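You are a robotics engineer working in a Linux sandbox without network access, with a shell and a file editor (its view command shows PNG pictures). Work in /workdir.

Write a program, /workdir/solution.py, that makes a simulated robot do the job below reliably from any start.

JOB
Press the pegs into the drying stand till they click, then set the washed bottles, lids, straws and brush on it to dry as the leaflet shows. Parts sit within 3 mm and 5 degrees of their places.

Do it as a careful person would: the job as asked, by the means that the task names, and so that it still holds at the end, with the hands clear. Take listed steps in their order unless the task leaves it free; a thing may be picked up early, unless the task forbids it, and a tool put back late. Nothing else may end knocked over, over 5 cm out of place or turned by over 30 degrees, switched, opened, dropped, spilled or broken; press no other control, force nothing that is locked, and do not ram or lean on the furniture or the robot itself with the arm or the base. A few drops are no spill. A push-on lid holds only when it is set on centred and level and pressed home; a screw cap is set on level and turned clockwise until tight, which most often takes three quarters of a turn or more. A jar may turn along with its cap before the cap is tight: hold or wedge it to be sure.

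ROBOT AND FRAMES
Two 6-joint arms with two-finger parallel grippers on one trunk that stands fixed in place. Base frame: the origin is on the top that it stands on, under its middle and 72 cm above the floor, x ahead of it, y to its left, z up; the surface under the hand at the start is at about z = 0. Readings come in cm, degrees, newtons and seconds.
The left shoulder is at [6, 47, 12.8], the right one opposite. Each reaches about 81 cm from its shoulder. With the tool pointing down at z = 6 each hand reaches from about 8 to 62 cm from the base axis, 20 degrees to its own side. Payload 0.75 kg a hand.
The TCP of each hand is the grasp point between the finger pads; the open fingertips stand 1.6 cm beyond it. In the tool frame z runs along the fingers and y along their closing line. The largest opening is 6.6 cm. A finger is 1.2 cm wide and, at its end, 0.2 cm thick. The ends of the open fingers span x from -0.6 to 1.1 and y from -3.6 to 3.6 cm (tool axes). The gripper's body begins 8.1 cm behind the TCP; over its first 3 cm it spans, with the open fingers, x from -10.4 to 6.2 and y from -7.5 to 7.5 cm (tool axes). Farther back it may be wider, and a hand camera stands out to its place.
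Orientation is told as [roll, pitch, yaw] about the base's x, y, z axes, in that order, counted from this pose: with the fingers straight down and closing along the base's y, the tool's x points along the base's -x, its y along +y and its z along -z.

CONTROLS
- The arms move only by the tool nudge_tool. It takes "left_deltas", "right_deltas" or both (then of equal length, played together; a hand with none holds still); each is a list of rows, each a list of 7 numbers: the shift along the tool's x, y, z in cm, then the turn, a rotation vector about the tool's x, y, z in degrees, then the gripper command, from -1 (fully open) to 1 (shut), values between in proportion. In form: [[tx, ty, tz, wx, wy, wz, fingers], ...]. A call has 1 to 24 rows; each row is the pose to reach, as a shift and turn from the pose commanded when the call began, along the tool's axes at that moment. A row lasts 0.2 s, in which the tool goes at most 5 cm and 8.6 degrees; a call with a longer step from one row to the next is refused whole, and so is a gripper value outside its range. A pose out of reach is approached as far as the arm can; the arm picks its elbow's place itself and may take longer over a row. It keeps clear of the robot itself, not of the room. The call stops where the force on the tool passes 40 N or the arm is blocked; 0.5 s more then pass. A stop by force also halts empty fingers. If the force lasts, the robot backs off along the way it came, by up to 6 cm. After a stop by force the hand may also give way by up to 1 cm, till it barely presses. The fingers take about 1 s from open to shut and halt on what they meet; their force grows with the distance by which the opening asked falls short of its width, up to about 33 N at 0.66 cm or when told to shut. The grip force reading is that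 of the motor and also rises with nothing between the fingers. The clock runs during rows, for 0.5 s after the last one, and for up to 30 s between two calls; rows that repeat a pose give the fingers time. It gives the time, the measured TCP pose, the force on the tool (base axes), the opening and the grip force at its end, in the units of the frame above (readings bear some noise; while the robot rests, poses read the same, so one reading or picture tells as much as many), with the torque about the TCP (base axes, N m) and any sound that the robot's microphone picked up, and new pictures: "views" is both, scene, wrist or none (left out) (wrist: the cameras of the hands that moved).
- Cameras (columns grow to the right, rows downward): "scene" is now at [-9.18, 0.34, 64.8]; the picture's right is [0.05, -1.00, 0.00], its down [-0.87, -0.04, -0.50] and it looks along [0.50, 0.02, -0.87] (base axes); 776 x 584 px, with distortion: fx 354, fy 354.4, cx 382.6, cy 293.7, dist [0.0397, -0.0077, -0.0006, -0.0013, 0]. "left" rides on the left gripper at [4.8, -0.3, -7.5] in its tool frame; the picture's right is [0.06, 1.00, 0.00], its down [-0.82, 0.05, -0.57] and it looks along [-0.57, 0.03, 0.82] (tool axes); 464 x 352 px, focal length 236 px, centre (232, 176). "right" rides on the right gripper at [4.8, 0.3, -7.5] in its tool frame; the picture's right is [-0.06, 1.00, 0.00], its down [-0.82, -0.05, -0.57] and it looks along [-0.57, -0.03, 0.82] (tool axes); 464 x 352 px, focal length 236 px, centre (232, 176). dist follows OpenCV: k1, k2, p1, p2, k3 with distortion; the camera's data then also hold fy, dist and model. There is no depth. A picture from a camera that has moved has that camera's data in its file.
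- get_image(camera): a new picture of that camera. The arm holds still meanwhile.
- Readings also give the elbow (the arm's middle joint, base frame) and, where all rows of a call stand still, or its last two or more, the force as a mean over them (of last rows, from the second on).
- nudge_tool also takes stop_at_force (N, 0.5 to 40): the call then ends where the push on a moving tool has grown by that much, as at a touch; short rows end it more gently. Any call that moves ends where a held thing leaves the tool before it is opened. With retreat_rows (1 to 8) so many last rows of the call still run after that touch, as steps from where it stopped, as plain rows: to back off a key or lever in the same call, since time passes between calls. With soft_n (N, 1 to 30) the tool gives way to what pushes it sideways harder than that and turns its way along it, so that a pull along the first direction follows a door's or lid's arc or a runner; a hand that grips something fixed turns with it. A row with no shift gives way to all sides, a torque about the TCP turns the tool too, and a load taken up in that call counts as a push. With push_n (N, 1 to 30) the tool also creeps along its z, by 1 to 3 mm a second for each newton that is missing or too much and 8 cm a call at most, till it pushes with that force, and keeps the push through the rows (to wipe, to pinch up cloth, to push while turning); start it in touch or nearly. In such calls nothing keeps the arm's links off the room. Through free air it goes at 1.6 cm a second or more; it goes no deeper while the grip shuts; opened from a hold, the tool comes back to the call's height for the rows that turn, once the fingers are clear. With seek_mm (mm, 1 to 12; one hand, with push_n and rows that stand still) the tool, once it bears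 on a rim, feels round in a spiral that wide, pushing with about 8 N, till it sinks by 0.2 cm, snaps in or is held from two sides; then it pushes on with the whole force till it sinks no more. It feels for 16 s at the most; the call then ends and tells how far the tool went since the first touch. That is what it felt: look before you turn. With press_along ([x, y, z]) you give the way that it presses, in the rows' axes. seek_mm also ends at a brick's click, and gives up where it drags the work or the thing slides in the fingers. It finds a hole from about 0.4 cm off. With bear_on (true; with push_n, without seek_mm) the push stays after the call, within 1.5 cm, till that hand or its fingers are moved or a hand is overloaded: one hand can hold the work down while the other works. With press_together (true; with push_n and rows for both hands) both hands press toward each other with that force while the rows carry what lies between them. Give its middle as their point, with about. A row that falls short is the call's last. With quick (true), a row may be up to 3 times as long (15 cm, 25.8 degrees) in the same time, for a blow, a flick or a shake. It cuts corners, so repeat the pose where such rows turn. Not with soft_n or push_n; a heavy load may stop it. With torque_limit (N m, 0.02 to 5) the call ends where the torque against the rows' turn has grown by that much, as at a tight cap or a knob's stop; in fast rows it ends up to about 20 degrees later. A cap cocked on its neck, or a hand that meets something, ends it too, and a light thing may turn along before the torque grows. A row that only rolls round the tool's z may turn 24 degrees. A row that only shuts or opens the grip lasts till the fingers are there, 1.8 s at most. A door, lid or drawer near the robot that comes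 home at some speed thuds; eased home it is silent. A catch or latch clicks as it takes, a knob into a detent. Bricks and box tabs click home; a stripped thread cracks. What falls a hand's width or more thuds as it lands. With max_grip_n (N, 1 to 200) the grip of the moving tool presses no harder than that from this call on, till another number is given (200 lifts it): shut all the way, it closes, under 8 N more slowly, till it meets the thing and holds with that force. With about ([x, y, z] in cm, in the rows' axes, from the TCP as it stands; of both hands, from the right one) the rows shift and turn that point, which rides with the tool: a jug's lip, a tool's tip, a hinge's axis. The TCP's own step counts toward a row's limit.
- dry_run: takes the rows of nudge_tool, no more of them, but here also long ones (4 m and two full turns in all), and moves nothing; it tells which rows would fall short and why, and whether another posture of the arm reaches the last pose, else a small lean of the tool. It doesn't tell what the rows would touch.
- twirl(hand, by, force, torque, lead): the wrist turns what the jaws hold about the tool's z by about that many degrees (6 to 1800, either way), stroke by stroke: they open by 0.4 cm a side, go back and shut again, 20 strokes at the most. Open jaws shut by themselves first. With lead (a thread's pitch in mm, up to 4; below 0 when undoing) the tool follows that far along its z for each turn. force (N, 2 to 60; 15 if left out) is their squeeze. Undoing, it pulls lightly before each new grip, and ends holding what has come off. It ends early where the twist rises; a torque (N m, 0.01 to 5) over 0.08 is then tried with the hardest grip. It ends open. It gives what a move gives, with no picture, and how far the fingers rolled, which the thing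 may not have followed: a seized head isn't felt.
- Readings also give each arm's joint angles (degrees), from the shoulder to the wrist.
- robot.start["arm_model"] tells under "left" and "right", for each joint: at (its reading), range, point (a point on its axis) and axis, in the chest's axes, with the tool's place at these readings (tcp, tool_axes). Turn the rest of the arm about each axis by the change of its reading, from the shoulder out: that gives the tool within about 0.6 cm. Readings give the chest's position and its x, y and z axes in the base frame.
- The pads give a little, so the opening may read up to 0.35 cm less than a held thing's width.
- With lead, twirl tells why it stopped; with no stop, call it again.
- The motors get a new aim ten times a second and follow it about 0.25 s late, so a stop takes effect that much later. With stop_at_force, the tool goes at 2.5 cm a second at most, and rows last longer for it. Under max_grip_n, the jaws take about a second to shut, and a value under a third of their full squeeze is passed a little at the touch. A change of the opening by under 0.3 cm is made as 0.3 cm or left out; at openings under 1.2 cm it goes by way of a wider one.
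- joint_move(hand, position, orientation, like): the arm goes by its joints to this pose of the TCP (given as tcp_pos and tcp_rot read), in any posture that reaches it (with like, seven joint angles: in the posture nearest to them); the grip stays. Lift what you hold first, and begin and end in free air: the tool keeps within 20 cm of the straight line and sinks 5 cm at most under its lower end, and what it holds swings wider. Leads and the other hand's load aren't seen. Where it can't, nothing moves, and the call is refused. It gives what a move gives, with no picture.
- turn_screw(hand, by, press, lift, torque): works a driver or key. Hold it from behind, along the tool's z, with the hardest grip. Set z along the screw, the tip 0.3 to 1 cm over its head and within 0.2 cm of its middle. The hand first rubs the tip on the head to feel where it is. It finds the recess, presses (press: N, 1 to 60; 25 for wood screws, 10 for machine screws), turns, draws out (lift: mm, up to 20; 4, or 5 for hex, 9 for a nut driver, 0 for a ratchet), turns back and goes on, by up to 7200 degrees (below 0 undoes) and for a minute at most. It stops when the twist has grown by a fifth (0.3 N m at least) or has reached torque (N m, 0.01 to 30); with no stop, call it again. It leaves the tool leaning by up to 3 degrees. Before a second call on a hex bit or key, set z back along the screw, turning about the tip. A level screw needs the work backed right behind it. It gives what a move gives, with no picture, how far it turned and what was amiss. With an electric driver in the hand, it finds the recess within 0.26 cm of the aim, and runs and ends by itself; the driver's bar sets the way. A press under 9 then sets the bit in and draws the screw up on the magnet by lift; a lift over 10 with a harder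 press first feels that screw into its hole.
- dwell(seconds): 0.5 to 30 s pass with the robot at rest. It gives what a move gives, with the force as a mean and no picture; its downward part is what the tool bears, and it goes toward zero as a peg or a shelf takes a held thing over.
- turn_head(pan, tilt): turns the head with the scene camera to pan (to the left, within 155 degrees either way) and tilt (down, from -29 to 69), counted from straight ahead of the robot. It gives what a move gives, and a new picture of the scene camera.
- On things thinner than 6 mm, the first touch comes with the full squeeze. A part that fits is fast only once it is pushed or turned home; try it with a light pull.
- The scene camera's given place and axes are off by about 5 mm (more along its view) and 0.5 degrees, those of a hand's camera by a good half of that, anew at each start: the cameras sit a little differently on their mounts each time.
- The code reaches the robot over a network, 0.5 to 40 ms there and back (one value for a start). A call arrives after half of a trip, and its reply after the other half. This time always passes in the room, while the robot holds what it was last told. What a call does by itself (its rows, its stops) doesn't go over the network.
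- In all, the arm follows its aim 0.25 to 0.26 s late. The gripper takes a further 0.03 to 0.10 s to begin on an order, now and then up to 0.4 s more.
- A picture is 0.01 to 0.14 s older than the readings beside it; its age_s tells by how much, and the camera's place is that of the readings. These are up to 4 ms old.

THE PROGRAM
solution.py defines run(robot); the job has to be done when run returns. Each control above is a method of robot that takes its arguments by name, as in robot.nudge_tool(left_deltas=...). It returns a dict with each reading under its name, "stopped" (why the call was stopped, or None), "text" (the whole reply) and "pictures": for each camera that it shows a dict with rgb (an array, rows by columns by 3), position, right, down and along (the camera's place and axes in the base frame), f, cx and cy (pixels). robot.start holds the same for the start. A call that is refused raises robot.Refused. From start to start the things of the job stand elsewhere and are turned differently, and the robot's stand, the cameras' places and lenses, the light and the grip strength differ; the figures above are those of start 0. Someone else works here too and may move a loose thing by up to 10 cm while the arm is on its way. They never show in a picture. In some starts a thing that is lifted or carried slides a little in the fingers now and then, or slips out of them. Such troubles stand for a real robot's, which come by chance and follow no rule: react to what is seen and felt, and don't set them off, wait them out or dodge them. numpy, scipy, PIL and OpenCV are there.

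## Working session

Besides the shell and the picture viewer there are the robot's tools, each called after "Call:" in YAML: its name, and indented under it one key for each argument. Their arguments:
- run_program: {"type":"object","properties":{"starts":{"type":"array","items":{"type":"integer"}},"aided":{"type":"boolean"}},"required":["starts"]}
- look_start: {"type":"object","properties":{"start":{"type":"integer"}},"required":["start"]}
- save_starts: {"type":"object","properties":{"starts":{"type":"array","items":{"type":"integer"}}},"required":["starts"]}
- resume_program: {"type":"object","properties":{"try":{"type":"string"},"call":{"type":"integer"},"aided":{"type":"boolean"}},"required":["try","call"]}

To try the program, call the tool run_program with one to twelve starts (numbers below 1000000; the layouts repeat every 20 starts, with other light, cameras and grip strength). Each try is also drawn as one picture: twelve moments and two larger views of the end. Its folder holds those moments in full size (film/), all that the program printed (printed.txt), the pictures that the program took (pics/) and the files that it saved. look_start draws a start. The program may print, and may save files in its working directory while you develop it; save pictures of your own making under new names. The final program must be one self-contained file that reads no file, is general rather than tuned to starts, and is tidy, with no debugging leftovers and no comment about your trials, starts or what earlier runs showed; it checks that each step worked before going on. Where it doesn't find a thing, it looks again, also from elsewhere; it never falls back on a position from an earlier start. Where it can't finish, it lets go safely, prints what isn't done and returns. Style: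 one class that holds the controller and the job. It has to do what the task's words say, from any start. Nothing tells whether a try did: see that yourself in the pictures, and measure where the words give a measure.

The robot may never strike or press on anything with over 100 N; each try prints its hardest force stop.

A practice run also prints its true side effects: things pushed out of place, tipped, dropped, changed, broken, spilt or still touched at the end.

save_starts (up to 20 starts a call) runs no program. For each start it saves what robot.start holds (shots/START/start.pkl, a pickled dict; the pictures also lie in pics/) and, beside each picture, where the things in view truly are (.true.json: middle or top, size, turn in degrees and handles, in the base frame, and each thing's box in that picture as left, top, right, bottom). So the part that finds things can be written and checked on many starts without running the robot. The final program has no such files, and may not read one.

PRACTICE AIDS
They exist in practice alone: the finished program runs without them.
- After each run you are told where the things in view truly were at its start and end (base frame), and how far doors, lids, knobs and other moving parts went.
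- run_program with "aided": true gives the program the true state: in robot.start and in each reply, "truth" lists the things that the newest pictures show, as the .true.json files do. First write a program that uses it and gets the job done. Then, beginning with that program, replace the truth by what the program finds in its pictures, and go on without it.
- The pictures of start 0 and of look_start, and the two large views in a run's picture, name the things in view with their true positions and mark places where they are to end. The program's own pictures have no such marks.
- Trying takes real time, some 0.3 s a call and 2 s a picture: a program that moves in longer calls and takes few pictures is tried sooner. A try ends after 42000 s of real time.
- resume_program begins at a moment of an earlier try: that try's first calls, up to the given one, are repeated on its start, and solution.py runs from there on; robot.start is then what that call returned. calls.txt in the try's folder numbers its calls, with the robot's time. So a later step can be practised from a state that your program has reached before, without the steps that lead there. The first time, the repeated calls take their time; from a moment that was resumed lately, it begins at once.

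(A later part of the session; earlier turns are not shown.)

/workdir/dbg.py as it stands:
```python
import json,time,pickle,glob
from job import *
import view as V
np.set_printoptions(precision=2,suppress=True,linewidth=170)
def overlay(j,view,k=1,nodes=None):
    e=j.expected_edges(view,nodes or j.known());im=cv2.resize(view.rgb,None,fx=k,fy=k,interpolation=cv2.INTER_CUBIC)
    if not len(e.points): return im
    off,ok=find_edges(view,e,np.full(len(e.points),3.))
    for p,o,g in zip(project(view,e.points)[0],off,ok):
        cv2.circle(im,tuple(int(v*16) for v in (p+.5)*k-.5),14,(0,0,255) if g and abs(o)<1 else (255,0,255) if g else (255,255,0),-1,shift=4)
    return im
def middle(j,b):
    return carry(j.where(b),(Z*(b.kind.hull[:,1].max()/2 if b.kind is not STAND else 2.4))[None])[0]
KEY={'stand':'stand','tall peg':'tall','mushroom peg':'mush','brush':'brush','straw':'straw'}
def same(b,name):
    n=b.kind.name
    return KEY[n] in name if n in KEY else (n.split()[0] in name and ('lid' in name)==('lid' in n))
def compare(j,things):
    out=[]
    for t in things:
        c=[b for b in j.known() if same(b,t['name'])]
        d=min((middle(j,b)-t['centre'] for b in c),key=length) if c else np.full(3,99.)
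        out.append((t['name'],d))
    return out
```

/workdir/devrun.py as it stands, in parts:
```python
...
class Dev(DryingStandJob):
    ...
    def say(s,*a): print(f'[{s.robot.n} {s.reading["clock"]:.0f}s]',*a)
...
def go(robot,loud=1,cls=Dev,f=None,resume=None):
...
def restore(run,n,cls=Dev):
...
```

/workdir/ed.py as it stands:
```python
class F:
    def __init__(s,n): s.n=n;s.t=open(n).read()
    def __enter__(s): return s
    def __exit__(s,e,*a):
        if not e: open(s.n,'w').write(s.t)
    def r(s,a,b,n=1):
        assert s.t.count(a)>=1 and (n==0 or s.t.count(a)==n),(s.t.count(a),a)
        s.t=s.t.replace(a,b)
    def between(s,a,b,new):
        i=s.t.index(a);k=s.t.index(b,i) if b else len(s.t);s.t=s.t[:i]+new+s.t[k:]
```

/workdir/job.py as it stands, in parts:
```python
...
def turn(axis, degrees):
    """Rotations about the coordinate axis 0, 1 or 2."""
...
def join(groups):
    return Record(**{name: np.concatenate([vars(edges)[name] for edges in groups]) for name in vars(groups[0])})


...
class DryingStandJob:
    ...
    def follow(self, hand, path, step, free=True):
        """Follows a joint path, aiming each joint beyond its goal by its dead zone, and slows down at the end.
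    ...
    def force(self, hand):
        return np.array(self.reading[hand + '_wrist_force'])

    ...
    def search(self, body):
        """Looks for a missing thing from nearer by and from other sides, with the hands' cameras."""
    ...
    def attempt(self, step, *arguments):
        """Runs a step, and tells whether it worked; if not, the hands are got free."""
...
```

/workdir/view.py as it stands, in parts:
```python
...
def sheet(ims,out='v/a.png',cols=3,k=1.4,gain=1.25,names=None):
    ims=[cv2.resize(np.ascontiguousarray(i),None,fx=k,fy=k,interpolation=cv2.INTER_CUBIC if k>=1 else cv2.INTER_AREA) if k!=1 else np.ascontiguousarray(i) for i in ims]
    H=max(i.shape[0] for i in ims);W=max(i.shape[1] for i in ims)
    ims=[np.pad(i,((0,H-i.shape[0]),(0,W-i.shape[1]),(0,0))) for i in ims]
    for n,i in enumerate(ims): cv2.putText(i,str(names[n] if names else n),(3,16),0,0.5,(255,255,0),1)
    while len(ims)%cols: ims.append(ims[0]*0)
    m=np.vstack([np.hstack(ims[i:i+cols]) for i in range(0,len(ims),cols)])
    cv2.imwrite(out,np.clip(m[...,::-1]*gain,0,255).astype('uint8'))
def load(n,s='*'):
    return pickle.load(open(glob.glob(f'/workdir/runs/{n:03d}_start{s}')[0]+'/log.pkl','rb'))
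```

```bash
cd /workdir; ls runs/021_start102 runs/021_start102/film | head -40; ls runs/021_start102/pics | wc -l; du -sh runs/021_start102; df -h . | tail -1; cat runs/021_start102/printed.txt | head; tail -30 runs/021_start102/calls.txt | awk '{printf "%s:%s:%s ",$1,$2,substr($4,1,1)}'
```

```text
runs/021_start102:
calls.txt
film
film.png
pics
printed.txt
solution.py

runs/021_start102/film:
00_0s.png
01_833s.png
02_1028s.png
03_1152s.png
04_1212s.png
05_1267s.png
06_1317s.png
07_1350s.png
08_1368s.png
09_1402s.png
10_1446s.png
11_1478s.png
1012
200M	runs/021_start102
/dev/vda        252G   12G   70G  15% /
Setback: the orange bottle is not seen where it should be
Setback: the orange bottle is not seen where it should be
Setback: the orange lid is not seen where it should be
Setback: the right arm does not get where it is sent
Setback: the right arm does not get where it is sent
Setback: the right arm does not get where it is sent
719:1404.8:n 720:1406.5:n 721:1407.8:n 722:1409.3:n 723:1411.3:n 724:1412.0:n 725:1414.1:n 726:1416.4:n 727:1417.5:n 728:1419.6:n 729:1420.4:n 730:1426.2:n 731:1431.3:n 732:1434.5:n 733:1437.6:n 734:1438.3:n 735:1442.3:n 736:1445.6:n 737:1446.3:n 738:1451.0:n 739:1451.7:n 740:1455.2:n 741:1458.2:n 742:1461.9:n 743:1465.4:n 744:1466.1:n 745:1470.5:n 746:1471.3:n 747:1474.9:n 748:1478.0:n 
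```

View /workdir/runs/021_start104/film.png

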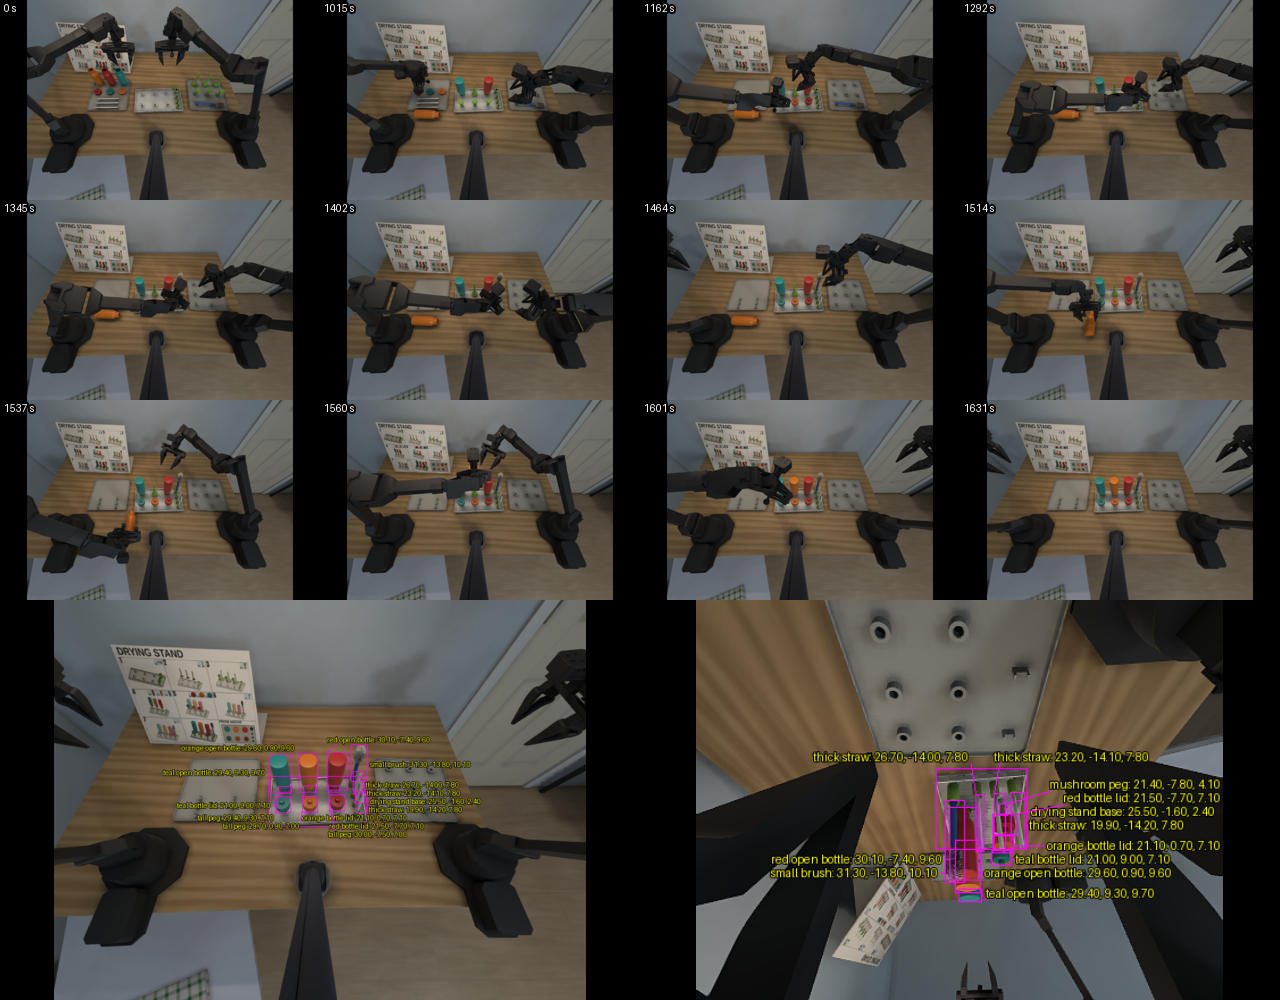

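```bash
cd /workdir; python3 - <<'E'
from ed import F
with F('devrun.py') as f:
    f.r("    def calibrate(s):","""    def attempt(s,step,*a):
        def wrapped(*a):
            try: step(*a)
            except Exception as e:
                s.say('TRACE',' > '.join(f.name for f in traceback.extract_tb(e.__traceback__) if f.filename.endswith('job.py')));raise
        return super().attempt(wrapped,*a)
    def set_aim(s,hand,aim):
        a=s.arms[hand];q=a.angles.copy();super().set_aim(hand,aim)
        if abs(a.angles-q).max()>1.5: s.say('SETAIM moved',hand,q,a.angles)
    def calibrate(s):""")
    f.r("        super().follow(hand,path,step,free)\n","""        try: super().follow(hand,path,step,free)
        except RuntimeError: s.say('FOLLOW',hand,'from',q0.round(),'goal',path[-1].round(1),'at',a.angles.round(1),s.force(hand),'n',len(path));raise
""")
E
cat > dev_solution.py <<'E'
import sys; sys.path.insert(0,'/workdir')
import devrun
def run(robot): devrun.go(robot,2)
E
cp dev_solution.py solution.py
cat > rep.sh <<'E'
#!/bin/sh
# short report of a dev run
for d in runs/$1*; do echo "== $d"; grep -E "TRACE|Setback|Again|FOLLOW|SETAIM|Not done|Error|TEXT|END|missing \['" $d/log.txt | cut -c1-${W:-200}; python3 score.py $d; done
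E
cat > score.py <<'E'
import sys,re,numpy as np
P={'tall':[(x,4.3,7) for x in(-10.8,-2.4,6)],'mush':[(x,-4.3,4.1) for x in(-10.8,-2.4,6)],'teal bottle':[(-10.8,4.3,9.6)],'orange bottle':[(-2.4,4.3,9.6)],'red bottle':[(6,4.3,9.6)],
'teal lid':[(-10.8,-4.3,7.1)],'orange lid':[(-2.4,-4.3,7.1)],'red lid':[(6,-4.3,7.1)],'brush':[(12.4,5.4,10.1)],'straw':[(12.4,y,7.8) for y in(.8,-2.6,-6)]}
L=[l for l in open(sys.argv[1]+'/log.txt') if 'CHECK' in l]
pegs=[l for l in L if ' peg ' in l][-6:];rest=[l for l in L if ' peg ' not in l][-10:];out=[]
for l in pegs+rest:
    m=re.search(r'CHECK (.*) (True|False) \[(.*?)\] (\S+) TRUE \[(.*?)\] tilt (\d+)',l)
    if not m: out.append('?');continue
    k=[k for k in P if m[1].startswith(k)][0];t=np.array(m[5].split(),float);e=np.array(m[3].split(),float)
    out.append('%s%s:%.0f/%.0f,%d°'%(''.join(w[0] for w in m[1].split()),'' if m[2]=='True' else '!',10*min(np.linalg.norm(t-p) for p in P[k]),10*np.linalg.norm(e),min(int(m[6]),180-int(m[6]))))
print('true/est mm,tilt',' '.join(out))
E
sh rep.sh 020
```

```text
== runs/020_start0
[691 1406s] END real 235s
true/est mm,tilt rb:1/1,0° ob:1/1,0° tb:1/1,0° rl:1/1,1° ol:1/0,0° tl:2/2,1° b:1/0,0° s:1/1,0° s:1/1,0° s:1/1,0°
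```

Call:
run_program:
  starts: [102,104,107,111]
  aided: true

```text
start 102: the program ran to its end; ended at 1465 s after 727 calls; force stops 0; side effects: none; picture: runs/022_start102/film.png
truly, at the start (base frame, cm): drying stand base middle [26.1, 0.7, 2.4], turned -97.0 degrees; teal open bottle middle [39.8, 23.1, 7.4], turned 0.0 degrees; teal bottle lid middle [31.9, 31.3, 2.1], turned 0.0 degrees; thick straw middle [20.1, 31.2, 1.8], turned 0.0 degrees; orange open bottle middle [39.7, 39.5, 7.4], turned 0.0 degrees; orange bottle lid middle [32.0, 23.1, 2.1], turned 0.0 degrees; thick straw middle [23.3, 31.3, 1.8], turned 0.0 degrees; red open bottle middle [39.7, 31.3, 7.4], turned 0.0 degrees; red bottle lid middle [31.9, 39.5, 2.1], turned 0.0 degrees; thick straw middle [26.5, 31.3, 1.8], turned 0.0 degrees; small brush middle [21.1, -38.4, 2.5], turned 102.0 degrees; tall peg middle [35.3, -27.5, 6.6], turned 13.0 degrees; mushroom peg middle [27.0, -29.5, 3.7], turned 13.0 degrees; tall peg middle [37.0, -34.8, 6.6], turned 13.0 degrees; mushroom peg middle [28.7, -36.8, 3.7], turned 13.0 degrees; tall peg middle [38.7, -42.1, 6.6], turned 13.0 degrees
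truly, at the end (base frame, cm): drying stand base middle [25.9, 0.5, 2.4], turned -96.0 degrees; teal open bottle middle [31.3, 10.7, 9.7], turned 13.0 degrees; teal bottle lid middle [22.8, 11.6, 7.1], turned -81.0 degrees; thick straw middle [21.9, -11.6, 7.8], turned -36.0 degrees; orange open bottle middle [30.4, 2.3, 9.6], turned 37.0 degrees; orange bottle lid middle [21.9, 3.2, 7.1], turned 73.0 degrees; thick straw middle [25.3, -11.7, 7.8], turned -15.0 degrees; red open bottle middle [29.5, -5.9, 9.6], turned -6.0 degrees; red bottle lid middle [21.1, -5.0, 7.1], turned -146.0 degrees; thick straw middle [18.7, -11.2, 7.8], turned -68.0 degrees; small brush middle [30.0, -12.4, 10.1], turned 136.0 degrees; tall peg middle [31.3, 10.8, 7.1], turned 160.0 degrees; tall peg middle [30.4, 2.4, 7.0], turned -163.0 degrees; mushroom peg middle [21.9, 3.3, 4.1], turned -71.0 degrees; tall peg middle [29.5, -5.9, 7.0], turned 40.0 degrees; mushroom peg middle [21.0, -5.0, 4.1], turned -94.0 degrees
[727 1465s] CHECK straw True [ 0.04 -0.    0.04] 0.2 TRUE [12.39 -5.94  7.8 ] tilt 180
[727 1465s] END real 1673s

start 104: the program ran to its end; ended at 1644 s after 796 calls; force stops 0; side effects: none; picture: runs/022_start104/film.png
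truly, at the start (base frame, cm): drying stand base middle [25.5, -1.5, 2.4], turned -88.0 degrees; teal open bottle middle [39.6, 23.3, 7.4], turned 0.0 degrees; teal bottle lid middle [31.8, 31.5, 2.1], turned 0.0 degrees; thick straw middle [19.9, 31.5, 1.8], turned 0.0 degrees; orange open bottle middle [39.6, 39.7, 7.4], turned 0.0 degrees; orange bottle lid middle [31.8, 23.3, 2.1], turned 0.0 degrees; thick straw middle [23.1, 31.5, 1.8], turned 0.0 degrees; red open bottle middle [39.6, 31.5, 7.4], turned 0.0 degrees; red bottle lid middle [31.8, 39.7, 2.1], turned 0.0 degrees; thick straw middle [26.3, 31.5, 1.8], turned 0.0 degrees; small brush middle [21.2, -34.2, 2.5], turned 86.0 degrees; tall peg middle [37.9, -27.9, 6.6], turned -3.0 degrees; mushroom peg middle [29.4, -27.4, 3.7], turned -3.0 degrees; tall peg middle [37.5, -35.3, 6.6], turned -3.0 degrees; mushroom peg middle [29.0, -34.9, 3.7], turned -3.0 degrees; tall peg middle [37.1, -42.8, 6.6], turned -3.0 degrees
truly, at the end (base frame, cm): drying stand base middle [25.4, -1.6, 2.4], turned -88.0 degrees; teal open bottle middle [29.4, 9.1, 9.7], turned 47.0 degrees; teal bottle lid middle [20.8, 9.1, 7.1], turned -91.0 degrees; thick straw middle [19.7, -14.2, 7.8], turned -42.0 degrees; orange open bottle middle [29.6, 0.9, 9.6], turned 34.0 degrees; orange bottle lid middle [21.1, 0.6, 7.1], turned 75.0 degrees; thick straw middle [23.1, -14.1, 7.8], turned -37.0 degrees; red open bottle middle [29.8, -7.4, 9.6], turned -30.0 degrees; red bottle lid middle [21.4, -7.9, 7.1], turned -106.0 degrees; thick straw middle [26.6, -14.1, 7.8], turned -41.0 degrees; small brush middle [31.1, -13.9, 10.1], turned 131.0 degrees; tall peg middle [29.4, 9.3, 7.1], turned 153.0 degrees; tall peg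 middle [29.6, 0.9, 7.0], turned -165.0 degrees; mushroom peg middle [21.0, 0.6, 4.2], turned -107.0 degrees; tall peg middle [29.9, -7.5, 7.0], turned 27.0 degrees; mushroom peg middle [21.3, -7.8, 4.1], turned -119.0 degrees
[796 1644s] CHECK straw True [-0.   -0.04 -0.04] 0.4 TRUE [12.39 -6.14  7.8 ] tilt 0
[796 1644s] END real 1913s

start 107: the program ran to its end; ended at 1405 s after 673 calls; force stops 0; side effects: none; picture: runs/022_start107/film.png
truly, at the start (base frame, cm): drying stand base middle [26.5, 1.0, 2.4], turned -94.0 degrees; teal open bottle middle [39.7, 28.1, 7.4], turned 1.0 degrees; teal bottle lid middle [31.7, 36.1, 2.1], turned 1.0 degrees; thick straw middle [19.8, 35.9, 1.8], turned 1.0 degrees; orange open bottle middle [39.3, 44.5, 7.4], turned 1.0 degrees; orange bottle lid middle [31.9, 27.9, 2.1], turned 1.0 degrees; thick straw middle [23.0, 35.9, 1.8], turned 1.0 degrees; red open bottle middle [39.5, 36.3, 7.4], turned 1.0 degrees; red bottle lid middle [31.5, 44.3, 2.1], turned 1.0 degrees; thick straw middle [26.2, 36.0, 1.8], turned 1.0 degrees; small brush middle [20.4, -35.7, 2.5], turned 96.0 degrees; tall peg middle [35.6, -26.3, 6.6], turned 7.0 degrees; mushroom peg middle [27.2, -27.4, 3.7], turned 7.0 degrees; tall peg middle [36.6, -33.8, 6.6], turned 7.0 degrees; mushroom peg middle [28.1, -34.8, 3.7], turned 7.0 degrees; tall peg middle [37.5, -41.2, 6.6], turned 7.0 degrees
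truly, at the end (base frame, cm): drying stand base middle [26.5, 1.0, 2.4], turned -94.0 degrees; teal open bottle middle [31.5, 11.4, 9.6], turned -51.0 degrees; teal bottle lid middle [22.9, 12.0, 7.1], turned 110.0 degrees; thick straw middle [19.6, -11.1, 7.8], turned -31.0 degrees; orange open bottle middle [31.0, 3.0, 9.6], turned 58.0 degrees; orange bottle lid middle [22.4, 3.6, 7.1], turned -93.0 degrees; thick straw middle [23.1, -11.3, 7.8], turned -28.0 degrees; red open bottle middle [30.3, -5.4, 9.7], turned 7.0 degrees; red bottle lid middle [21.8, -4.8, 7.1], turned 82.0 degrees; thick straw middle [26.5, -11.5, 7.8], turned -12.0 degrees; small brush middle [31.1, -12.1, 10.1], turned 141.0 degrees; tall peg middle [31.5, 11.4, 7.0], turned 101.0 degrees; tall peg middle [30.9, 3.1, 7.0], turned 92.0 degrees; mushroom peg middle [22.3, 3.7, 4.1], turned 126.0 degrees; tall peg middle [30.3, -5.3, 7.1], turned -150.0 degrees; mushroom peg middle [21.8, -4.7, 4.1], turned 127.0 degrees
[673 1405s] CHECK straw True [-0.01 -0.02  0.1 ] 0.4 TRUE [12.55 -6.04  7.8 ] tilt 0
[673 1405s] END real 1634s

start 111: the program ran to its end; ended at 1443 s after 717 calls; force stops 0; side effects: none; picture: runs/022_start111/film.png
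truly, at the start (base frame, cm): drying stand base middle [26.2, -0.6, 2.4], turned -96.0 degrees; teal open bottle middle [39.6, 23.3, 7.4], turned 0.0 degrees; teal bottle lid middle [31.8, 31.5, 2.1], turned 0.0 degrees; thick straw middle [19.9, 31.5, 1.8], turned 0.0 degrees; orange open bottle middle [39.6, 39.7, 7.4], turned 0.0 degrees; orange bottle lid middle [31.8, 23.3, 2.1], turned 0.0 degrees; thick straw middle [23.1, 31.5, 1.8], turned 0.0 degrees; red open bottle middle [39.6, 31.5, 7.4], turned 0.0 degrees; red bottle lid middle [31.8, 39.7, 2.1], turned 0.0 degrees; thick straw middle [26.3, 31.5, 1.8], turned 0.0 degrees; small brush middle [19.3, -37.2, 2.5], turned 100.0 degrees; tall peg middle [33.9, -26.8, 6.6], turned 11.0 degrees; mushroom peg middle [25.6, -28.4, 3.7], turned 11.0 degrees; tall peg middle [35.4, -34.2, 6.6], turned 11.0 degrees; mushroom peg middle [27.0, -35.8, 3.7], turned 11.0 degrees; tall peg middle [36.8, -41.5, 6.6], turned 11.0 degrees
truly, at the end (base frame, cm): drying stand base middle [26.1, -0.7, 2.4], turned -95.0 degrees; teal open bottle middle [31.4, 9.6, 9.7], turned 11.0 degrees; teal bottle lid middle [22.7, 10.4, 7.1], turned -65.0 degrees; thick straw middle [22.3, -12.8, 7.8], turned -25.0 degrees; orange open bottle middle [30.5, 1.3, 9.7], turned 25.0 degrees; orange bottle lid middle [22.1, 2.1, 7.1], turned -48.0 degrees; thick straw middle [25.7, -13.1, 7.8], turned -20.0 degrees; red open bottle middle [29.8, -7.0, 9.6], turned -19.0 degrees; red bottle lid middle [21.3, -6.2, 7.1], turned -144.0 degrees; thick straw middle [18.9, -12.5, 7.8], turned -42.0 degrees; small brush middle [30.3, -13.6, 10.1], turned 150.0 degrees; tall peg middle [31.4, 9.7, 7.1], turned 152.0 degrees; tall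 peg middle [30.6, 1.3, 7.1], turned -156.0 degrees; mushroom peg middle [22.0, 2.1, 4.1], turned -88.0 degrees; tall peg middle [29.8, -7.1, 7.0], turned 25.0 degrees; mushroom peg middle [21.2, -6.3, 4.1], turned -98.0 degrees
[717 1443s] CHECK straw True [-0.03 -0.03  0.12] 0.3 TRUE [12.38 -6.14  7.8 ] tilt 0
[717 1443s] END real 1648s
```

```bash
cd /workdir; sh rep.sh 022
```

```text
== runs/022_start102
   [58] TEXT ['heard: snap']
   [91] TEXT ['heard: snap']
   [127] TEXT ['heard: snap']
   [158] TEXT ['heard: snap']
   [195] TEXT ['heard: snap']
   [230] TEXT ['heard: snap']
[322 657s] TRACE fill > pick > grip > confirm
Setback: the orange bottle is not seen where it should be
[340 706s] TRACE fill > pick > confirm
Setback: the orange bottle is not seen where it should be
   [550] TEXT ["right hand out of reach, approached as far as the arm can: row 1 (row 1: the arm would meet the robot's body; short by 0.8 cm and 0.0 degrees)"]
[551 1124s] FOLLOW right from [-15. -12. 154.  38.  63.  39.] goal [-11.3  -9.2 156.2  42.   57.4  37.5] at [-15.2 -12.2 153.8  37.6  62.7  39.3] [-1.2  0.9 -0.9] n 3
[551 1124s] TRACE fill > pick > grip > glide > follow
Setback: the right arm does not get where it is sent
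   [564] TEXT ["right hand out of reach, approached as far as the arm can: row 1 (row 1: the arm would meet the robot's body; short by 0.3 cm and 0.0 degrees)"]
[565 1141s] FOLLOW right from [-19. -11. 152.  36.  65.  38.] goal [-15.   -8.9 155.   39.4  59.3  36.3] at [-18.2 -11.2 152.7  36.   63.8  37.3] [-1.5  1.2 -1.7] n 3
[565 1141s] TRACE fill > pick > grip > glide > follow
Setback: the right arm does not get where it is sent
   [579] TEXT ["right hand out of reach, approached as far as the arm can: row 2 (row 2: the arm would meet the robot's body; short by 0.9 cm and 0.0 degrees)"]
[580 1165s] FOLLOW right from [ -14.  -14.  154.   38.   63. -139.] goal [  -9.5  -11.1  156.4   42.1   57.4 -140.4] at [ -12.6  -13.7  154.7   39.    61.5 -139.3] [-0.7 -0.1 -1.1] n 3
[580 1165s] TRACE fill > pick > grip > glide > follow
Setback: the right arm does not get where it is sent
   [594] TEXT ["right hand out of reach, approached as far as the arm can: row 4 (row 4: the arm would meet the robot's body; short by 0.3 cm and 0.0 degrees)"]
[727 1465s] END real 1673s
true/est mm,tilt tp:1/1,0° tp:1/1,0° tp:1/1,0° mp:1/1,0° mp:0/1,0° mp:0/1,0° rb:1/1,0° ob:1/1,0° tb:1/1,0° rl:1/1,0° ol:1/1,0° tl:1/1,0° b:0/1,0° s:2/2,3° s:1/1,0° s:1/1,0°
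== runs/022_start104
   [58] TEXT ['heard: snap']
   [92] TEXT ['heard: snap']
   [127] TEXT ['heard: snap']
   [160] TEXT ['heard: snap']
   [195] TEXT ['heard: snap']
   [230] TEXT ['heard: snap']
[320 657s] TRACE fill > pick > grip > confirm
Setback: the orange bottle is not seen where it should be
[333 694s] TRACE fill > pick > grip > confirm
Setback: the orange bottle is not seen where it should be
[351 739s] TRACE fill > pick > confirm
Setback: the orange bottle is not seen where it should be
[434 908s] TRACE fill > pick > confirm
Setback: the teal bottle is not seen where it should be
Again: the left arm finds no clear way
[518 1080s] TRACE fill > pick > grip > confirm
Setback: the red lid is not seen where it should be
   [623] TEXT ["right hand out of reach, approached as far as the arm can: row 3 (row 3: the arm would meet the robot's body; short by 0.4 cm and 0.0 degrees)"]
Again: the straw does not go in
[796 1644s] END real 1913s
true/est mm,tilt tp:1/1,0° tp:1/1,0° tp:1/1,0° mp:1/2,0° mp:1/1,0° mp:1/1,0° rb:1/1,0° ob:1/1,0° tb:3/1,0° rl:2/1,0° ol:1/1,0° tl:1/1,0° b:2/1,0° s:1/1,0° s:1/1,0° s:1/1,0°
== runs/022_start107
   [56] TEXT ['heard: snap']
   [87] TEXT ['heard: snap']
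   [125] TEXT ['heard: snap']
   [158] TEXT ['heard: snap']
   [192] TEXT ['heard: snap']
   [230] TEXT ['heard: snap']
[310 649s] TRACE fill > pick > grip > travel
Setback: the left arm finds no clear way
[318 673s] TRACE fill > pick > grip > confirm
Setback: the orange bottle is not seen where it should be
[336 721s] TRACE fill > pick > confirm
Setback: the orange bottle is not seen where it should be
   [538] TEXT ["right hand out of reach, approached as far as the arm can: row 2 (row 2: the arm would meet the robot's body; short by 1.0 cm and 0.0 degrees)"]
[539 1135s] FOLLOW right from [ -9. -16. 158.  46.  59.  44.] goal [ -4.2 -11.8 159.5  51.4  53.9  40.7] at [ -8.  -15.3 158.   46.7  58.2  42.8] [-1.5  1.5 -1.3] n 3
[539 1135s] TRACE fill > pick > grip > glide > follow
Setback: the right arm does not get where it is sent
[673 1405s] END real 1634s
true/est mm,tilt tp:1/1,0° tp:0/1,0° tp:1/1,0° mp:1/1,0° mp:0/1,1° mp:0/2,1° rb:2/1,0° ob:1/1,0° tb:1/1,0° rl:1/1,0° ol:1/1,0° tl:1/1,0° b:4/0,2° s:1/1,0° s:1/1,0° s:2/1,0°
== runs/022_start111
   [63] TEXT ['heard: snap']
   [98] TEXT ['heard: snap']
   [130] TEXT ['heard: snap']
   [163] TEXT ['heard: snap']
   [197] TEXT ['heard: snap']
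   [231] TEXT ['heard: snap']
   [517] TEXT ["right hand out of reach, approached as far as the arm can: row 1 (row 1: the arm would meet the robot's body; short by 0.4 cm and 0.0 degrees)"]
[518 1064s] FOLLOW right from [ -5.  -7. 150.  30.  68.  59.] goal [ -1.4  -4.  152.4  34.1  62.3  56.9] at [ -4.9  -6.6 149.5  30.   67.6  58.8] [-1.3 -0.1 -1.7] n 4
[518 1064s] TRACE fill > pick > grip > glide > follow
Setback: the right arm does not get where it is sent
   [531] TEXT ["right hand out of reach, approached as far as the arm can: row 1 (row 1: the arm would meet the robot's body; short by 0.5 cm and 0.0 degrees)"]
[532 1081s] FOLLOW right from [ -8.  -6. 149.  28.  69.  57.] goal [ -4.9  -4.  151.4  31.6  64.2  55.9] at [ -7.8  -5.9 148.8  28.5  68.6  57.1] [-2.6  0.8 -1.1] n 3
[532 1081s] TRACE fill > pick > grip > glide > follow
Setback: the right arm does not get where it is sent
   [546] TEXT ["right hand out of reach, approached as far as the arm can: row 2 (row 2: the arm would meet the robot's body; short by 1.0 cm and 0.0 degrees)"]
[547 1105s] FOLLOW right from [  -3.   -8.  150.   31.   68. -120.] goal [   0.2   -4.8  152.1   34.7   62.6 -121.6] at [  -2.6   -7.2  150.    31.4   66.5 -119.9] [-0.5  0.7 -1.1] n 3
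[547 1105s] TRACE fill > pick > grip > glide > follow
Setback: the right arm does not get where it is sent
   [561] TEXT ["right hand out of reach, approached as far as the arm can: row 2 (row 2: the arm would meet the robot's body; short by 0.5 cm and 0.0 degrees)"]
[562 1129s] FOLLOW right from [ -2.  -7. 150.  32.  67.  60.] goal [  1.8  -4.4 152.6  35.9  61.3  58.4] at [ -0.1  -5.9 150.9  33.3  64.2  60. ] [-0.4  0.5 -1.5] n 3
[562 1129s] TRACE fill > pick > grip > glide > follow
Setback: the right arm does not get where it is sent
   [576] TEXT ["right hand out of reach, approached as far as the arm can: row 2 (row 2: the arm would meet the robot's body; short by 0.7 cm and 0.0 degrees)"]
[577 1154s] FOLLOW right from [  -6.   -7.  148.   29.   70. -121.] goal [  -3.2   -4.6  151.2   32.3   64.5 -122.7] at [  -5.5   -6.3  149.3   29.7   67.7 -121.5] [-2.6  2.1 -1.4] n 3
[577 1154s] TRACE fill > pick > grip > glide > follow
Setback: the right arm does not get where it is sent
[612 1218s] TRACE fill > pick > grip > travel
Setback: the left arm finds no clear way
[717 1443s] END real 1648s
true/est mm,tilt tp:1/1,0° tp:1/1,0° tp:1/1,0° mp:1/1,0° mp:0/1,1° mp:0/1,1° rb:1/1,0° ob:1/1,0° tb:2/1,0° rl:1/1,0° ol:1/1,0° tl:1/1,0° b:1/0,0° s:1/1,0° s:1/2,0° s:1/1,0°
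```

```bash
cd /workdir; cat > series.py <<'E'
import sys,glob,pickle,numpy as np
from job import turn,Z
np.set_printoptions(precision=2,suppress=True,linewidth=170)
key=sys.argv[1]
for run in sys.argv[2:]:
    last=None;out=[]
    for f in sorted(glob.glob(f'runs/{run}/s*.pkl')):
        r=pickle.load(open(f,'rb'))[3];T=r.get('truth') or []
        st=[x for x in T if 'stand base' in x['name']];t=[x for x in T if key in x['name']]
        if not st or not t: continue
        rel=(np.array(t[0]['centre'])-st[0]['centre']+2.4*Z)@turn(2,st[0]['yaw'])
        if abs(rel[0])>15.5 or abs(rel[1])>8.5: continue
        s=f"{rel} {t[0]['tilt']}° y{t[0]['yaw']:.0f}"
        if s[:s.index('°')]!=last: out.append(f"{f[-8:-4]}@{r['clock']:.0f} {s}")
        last=s[:s.index('°')]
    print(run,' | '.join(out))
E
python3 series.py brush 022_start102 022_start104 022_start107 022_start111; python3 series.py "teal open" 022_start104 022_start111; grep -h "FREE brush" runs/022*/log.txt; python3 - <<'E'
import pickle,glob
r=pickle.load(open(sorted(glob.glob('/workdir/runs/022_start107/s*.pkl'))[-1],'rb'))[3];print([t for t in r['truth'] if 'brush' in t['name'] or 'stand' in t['name']])
E
```

```text
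022_start102 0601@1204 [12.11  5.3  16.7 ] 0° y136 | 0603@1207 [12.41  5.33 15.2 ] 1° y136 | 0609@1216 [12.32  5.22 13.4 ] 1° y136 | 0614@1225 [12.4   5.43 10.1 ] 0° y136
022_start104 0630@1321 [12.29  5.17 16.7 ] 0° y132 | 0632@1324 [12.49  5.27 15.1 ] 0° y132 | 0635@1328 [12.39  5.37 13.3 ] 0° y132 | 0640@1337 [12.49  5.17 10.1 ] 1° y131 | 0678@1409 [12.49  5.27 10.1 ] 0° y131
022_start107 0558@1167 [12.45  5.38 16.7 ] 1° y141 | 0560@1170 [12.54  5.59 15.2 ] 0° y141 | 0563@1175 [12.43  5.68 13.2 ] 0° y141 | 0568@1184 [12.74  5.6  10.1 ] 2° y141 | 0593@1235 [12.75  5.5  10.1 ] 2° y141
022_start111 0598@1194 [12.3   5.09 16.7 ] 1° y150 | 0600@1197 [12.48  5.41 15.1 ] 1° y150 | 0603@1202 [12.48  5.31 13.3 ] 0° y150 | 0608@1210 [12.39  5.3  10.1 ] 0° y150 | 0642@1274 [12.48  5.31 10.1 ] 0° y150
022_start104 0497@1043 [-10.75   4.58  22.8 ] 180° y47 | 0499@1046 [-10.76   4.18  20.9 ] 180° y47 | 0502@1050 [-10.75   4.38  19.  ] 180° y47 | 0510@1065 [-10.55   4.37   9.7 ] 180° y47
022_start111 0406@842 [-10.82   4.37  22.3 ] 180° y11 | 0408@845 [-10.61   4.19  21.  ] 180° y11 | 0411@850 [-10.72   4.38  19.1 ] 180° y11 | 0419@864 [-10.72   4.38   9.7 ] 180° y11
[614 1225s] FREE brush [ 0.05 -0.02 -0.11] 0.4 stand [25.94  0.21] TRUE [12.4   5.43 10.1 ] tilt 0
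[640 1337s] FREE brush [-0.07  0.01 -0.06] 0.4 stand [25.19 -1.67] TRUE [12.49  5.17 10.1 ] tilt 1
[568 1184s] FREE brush [ 0.04  0.08 -0.02] 2.3 stand [26.37  0.82] TRUE [12.74  5.6  10.1 ] tilt 2
[608 1210s] FREE brush [-0.01 -0.02 -0.01] 0.5 stand [26.1  -0.63] TRUE [12.39  5.3  10.1 ] tilt 0
[{'name': 'drying stand base', 'centre': [26.5, 1.0, 2.4], 'size': [31.0, 17.0, 4.8], 'yaw': -94.0, 'tilt': 0, 'foot_top_z': [0.0, 4.8]}, {'name': 'small brush', 'centre': [31.1, -12.1, 10.1], 'size': [3.0, 3.0, 18.6], 'yaw': 141.0, 'tilt': 2, 'foot_top_z': [0.7, 19.5]}]
```

```bash
cd /workdir; grep -E "^\[(56[0-8]) " runs/022_start107/log.txt | cut -c1-150; echo; grep -E "^\[(63[5-9]|640) " runs/022_start104/log.txt | cut -c1-150; echo;  grep -B32 -A3 "Again: the straw" runs/022_start104/log.txt | grep -v obs| cut -c1-150
```

```text
[560 1170s]   obs [('brush', 93.0, 0.95), ('stand', 114.0, 0.98)] wrong []
[560 1170s]   held [-0.03 -0.06  5.12] 0.2 p -54.9 s -0.4 [8.07 0.06 6.12] w 1.05 TRUE [12.54  5.59 15.2 ] tilt 0
[561 1172s]   glide [-0.02 -0.05 -0.03] off [-0.03 -0.06  4.42] 0.1 [ 0.2 -0.3  2.6]
[562 1174s]   glide [ 0.    0.04 -0.04] off [-0.03  0.04  3.16] 0.2 [1.3 0.2 2.6]
[563 1175s]   obs [('brush', 89.0, 0.98), ('stand', 133.0, 0.96)] wrong []
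[563 1175s]   held [ 0.02 -0.    3.16] 0.1 p -55.0 s -0.3 [8.08 0.04 6.11] w 1.05 TRUE [12.43  5.68 13.2 ] tilt 0
[564 1177s]   glide [-0.07 -0.03 -0.02] off [-0.06 -0.01  0.58] 0.1 [1.  0.2 3.7]
[565 1179s]   glide [0.01 0.05 0.01] off [0.01 0.07 0.06] 0.1 [ 0.7 -0.7  3.2]
[567 1184s]   glide [ 0.   -0.06 -0.01] [-0.6  1.  -4.4]
[568 1184s]   obs [('brush', 99.0, 0.94), ('stand', 219.0, 0.93)] wrong []
[568 1184s] FREE brush [ 0.04  0.08 -0.02] 2.3 stand [26.37  0.82] TRUE [12.74  5.6  10.1 ] tilt 2

[635 1328s]   obs [('brush', 83.0, 0.94), ('stand', 151.0, 0.89)] wrong []
[635 1328s]   held [0.03 0.06 3.22] 0.2 p -64.7 s -0.1 [7.91 0.   4.23] w 1.06 TRUE [12.39  5.37 13.3 ] tilt 0
[636 1331s]   glide [ 0.03 -0.05  0.09] off [ 0.04 -0.04  0.69] 0.1 [0.3 0.6 2.7]
[637 1333s]   glide [-0.09 -0.01 -0.01] off [-0.09  0.02  0.04] 0.2 [1.7 0.2 4. ]
[639 1337s]   glide [0.04 0.01 0.2 ] [-0.5  0.1 -3.9]
[640 1337s]   obs [('brush', 101.0, 0.97), ('stand', 256.0, 0.89)] wrong []
[640 1337s] FREE brush [-0.07  0.01 -0.06] 0.4 stand [25.19 -1.67] TRUE [12.49  5.17 10.1 ] tilt 1

[696 1448s]   glide [-0.04 -0.02 -0.13] off [-0.06 -0.01  4.04] 0.1 [-0.2 -1.1  2.4]
[697 1449s]   held [-0.17  0.1   3.98] 0.7 p -58.6 s -0.2 [7.79 0.02 5.4 ] w 0.66 TRUE [12.52 -2.64 11.7 ] tilt 2
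[698 1451s]   glide [-0.1   0.04  0.04] off [-0.19  0.11  3.46] 0.7 [-0.9 -0.9  1.8]
[699 1453s]   glide [-0.    0.19 -0.15] off [0.01 0.22 4.43] 0.1 [-0.3  0.4 -4.2]
[700 1454s]   glide [ 0.01 -0.09  0.11] off [ 0.06 -0.11  4.19] 0.3 [-0.5  8.8  0.6]
[701 1455s]   glide [-0.02 -0.06  0.06] off [-0.04 -0.06  3.49] 0.1 [-0.7 -1.8  1.8]
[702 1458s]   glide [ 0.06 -0.09  0.85] off [ 0.13 -0.2   3.04] 0.8 [-1.   1.4  6.7]
[703 1458s]   held [ 0.15 -0.18  3.06] 0.7 p -58.6 s -0.4 [7.77 0.05 5.36] w 0.66 TRUE [12.62 -2.44 10.8 ] tilt 3
[704 1460s]   glide [ 0.2   0.09 -0.09] off [0.22 0.12 4.09] 0.2 [ 0.2 -0.9 -4.1]
[705 1461s]   held [0.12 0.15 4.12] 0.6 p -59.2 s -0.3 [7.86 0.04 5.28] w 0.66 TRUE [12.43 -2.24 11.9 ] tilt 2
[706 1463s]   glide [0.02 0.02 0.09] off [-0.02  0.05  3.51] 0.3 [ 0.6 -0.9  2.2]
[707 1465s]   glide [-0.09 -0.03  0.84] off [-0.02 -0.08  3.02] 0.5 [-0.7  0.4  7.4]
[708 1466s]   held [-0.05 -0.03  3.  ] 0.2 p -59.9 s -0.5 [7.93 0.07 5.21] w 0.66 TRUE [12.62 -2.54 10.8 ] tilt 3
[709 1468s]   glide [0.06 0.23 0.01] off [0.09 0.22 4.19] 0.2 [ 0.5 -4.6 -2.5]
[710 1469s]   held [0.12 0.16 4.28] 0.5 p -59.7 s -0.5 [7.87 0.06 5.23] w 0.66 TRUE [12.32 -2.43 12.  ] tilt 3
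[711 1471s]   glide [0.03 0.   0.03] off [ 0.01 -0.07  3.47] 0.4 [-0.8  9.7  0.2]
[712 1473s]   glide [ 0.03 -0.08  0.86] off [ 0.14 -0.19  3.05] 0.9 [-1.1  0.8  7.9]
[713 1474s]   held [ 0.02 -0.08  3.  ] 0.2 p -60.9 s -0.6 [8.   0.09 5.1 ] w 0.66 TRUE [12.62 -2.44 10.8 ] tilt 3
[714 1476s]   glide [ 0.09 -0.05 -0.27] off [ 0.07 -0.01  3.91] 0.3 [ 0.1 -1.1 -4.2]
[715 1477s]   held [ 0.09 -0.05  3.99] 0.1 p -60.7 s -0.6 [7.95 0.07 5.09] w 0.66 TRUE [12.62 -2.44 11.7 ] tilt 3
[716 1479s]   glide [-0.05  0.04 -0.06] off [0.01 0.02 3.37] 0.4 [0.2 0.7 2.1]
[717 1481s]   glide [ 0.   -0.02  0.85] off [ 0.12 -0.13  3.04] 1.0 [-1.6  1.6  7.2]
[718 1482s]   held [ 0.02 -0.04  3.05] 0.1 p -61.7 s -0.6 [8.02 0.08 4.93] w 0.66 TRUE [12.52 -2.44 10.8 ] tilt 3
[719 1484s]   glide [ 0.03 -0.05  0.  ] off [ 0.06 -0.01  4.18] 0.2 [ 0.6 -0.5 -5.2]
Again: the straw does not go in
[721 1487s]   glide [-0.02 -0.18 -0.19] [ 0.9 -0.7 -4.1]
```

```bash
cd /workdir; cat > show2.py <<'E'
# show2.py run:n ... : hand view before fit with the focus part's edges
from devrun import *
import sys
rows=[]
for a in sys.argv[1:]:
    run,n=a.split(':');j,v=restore(run,int(n));j.loud=0
    rows.append(overlay(j,v[0]))
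V.sheet(rows,cols=3,k=1,gain=1.15)
E
python3 show2.py 022_start102:322 022_start102:340 022_start104:320 022_start104:333 022_start104:351 022_start104:434 022_start104:518 022_start107:318 022_start107:336
```

```text
(no output)
```

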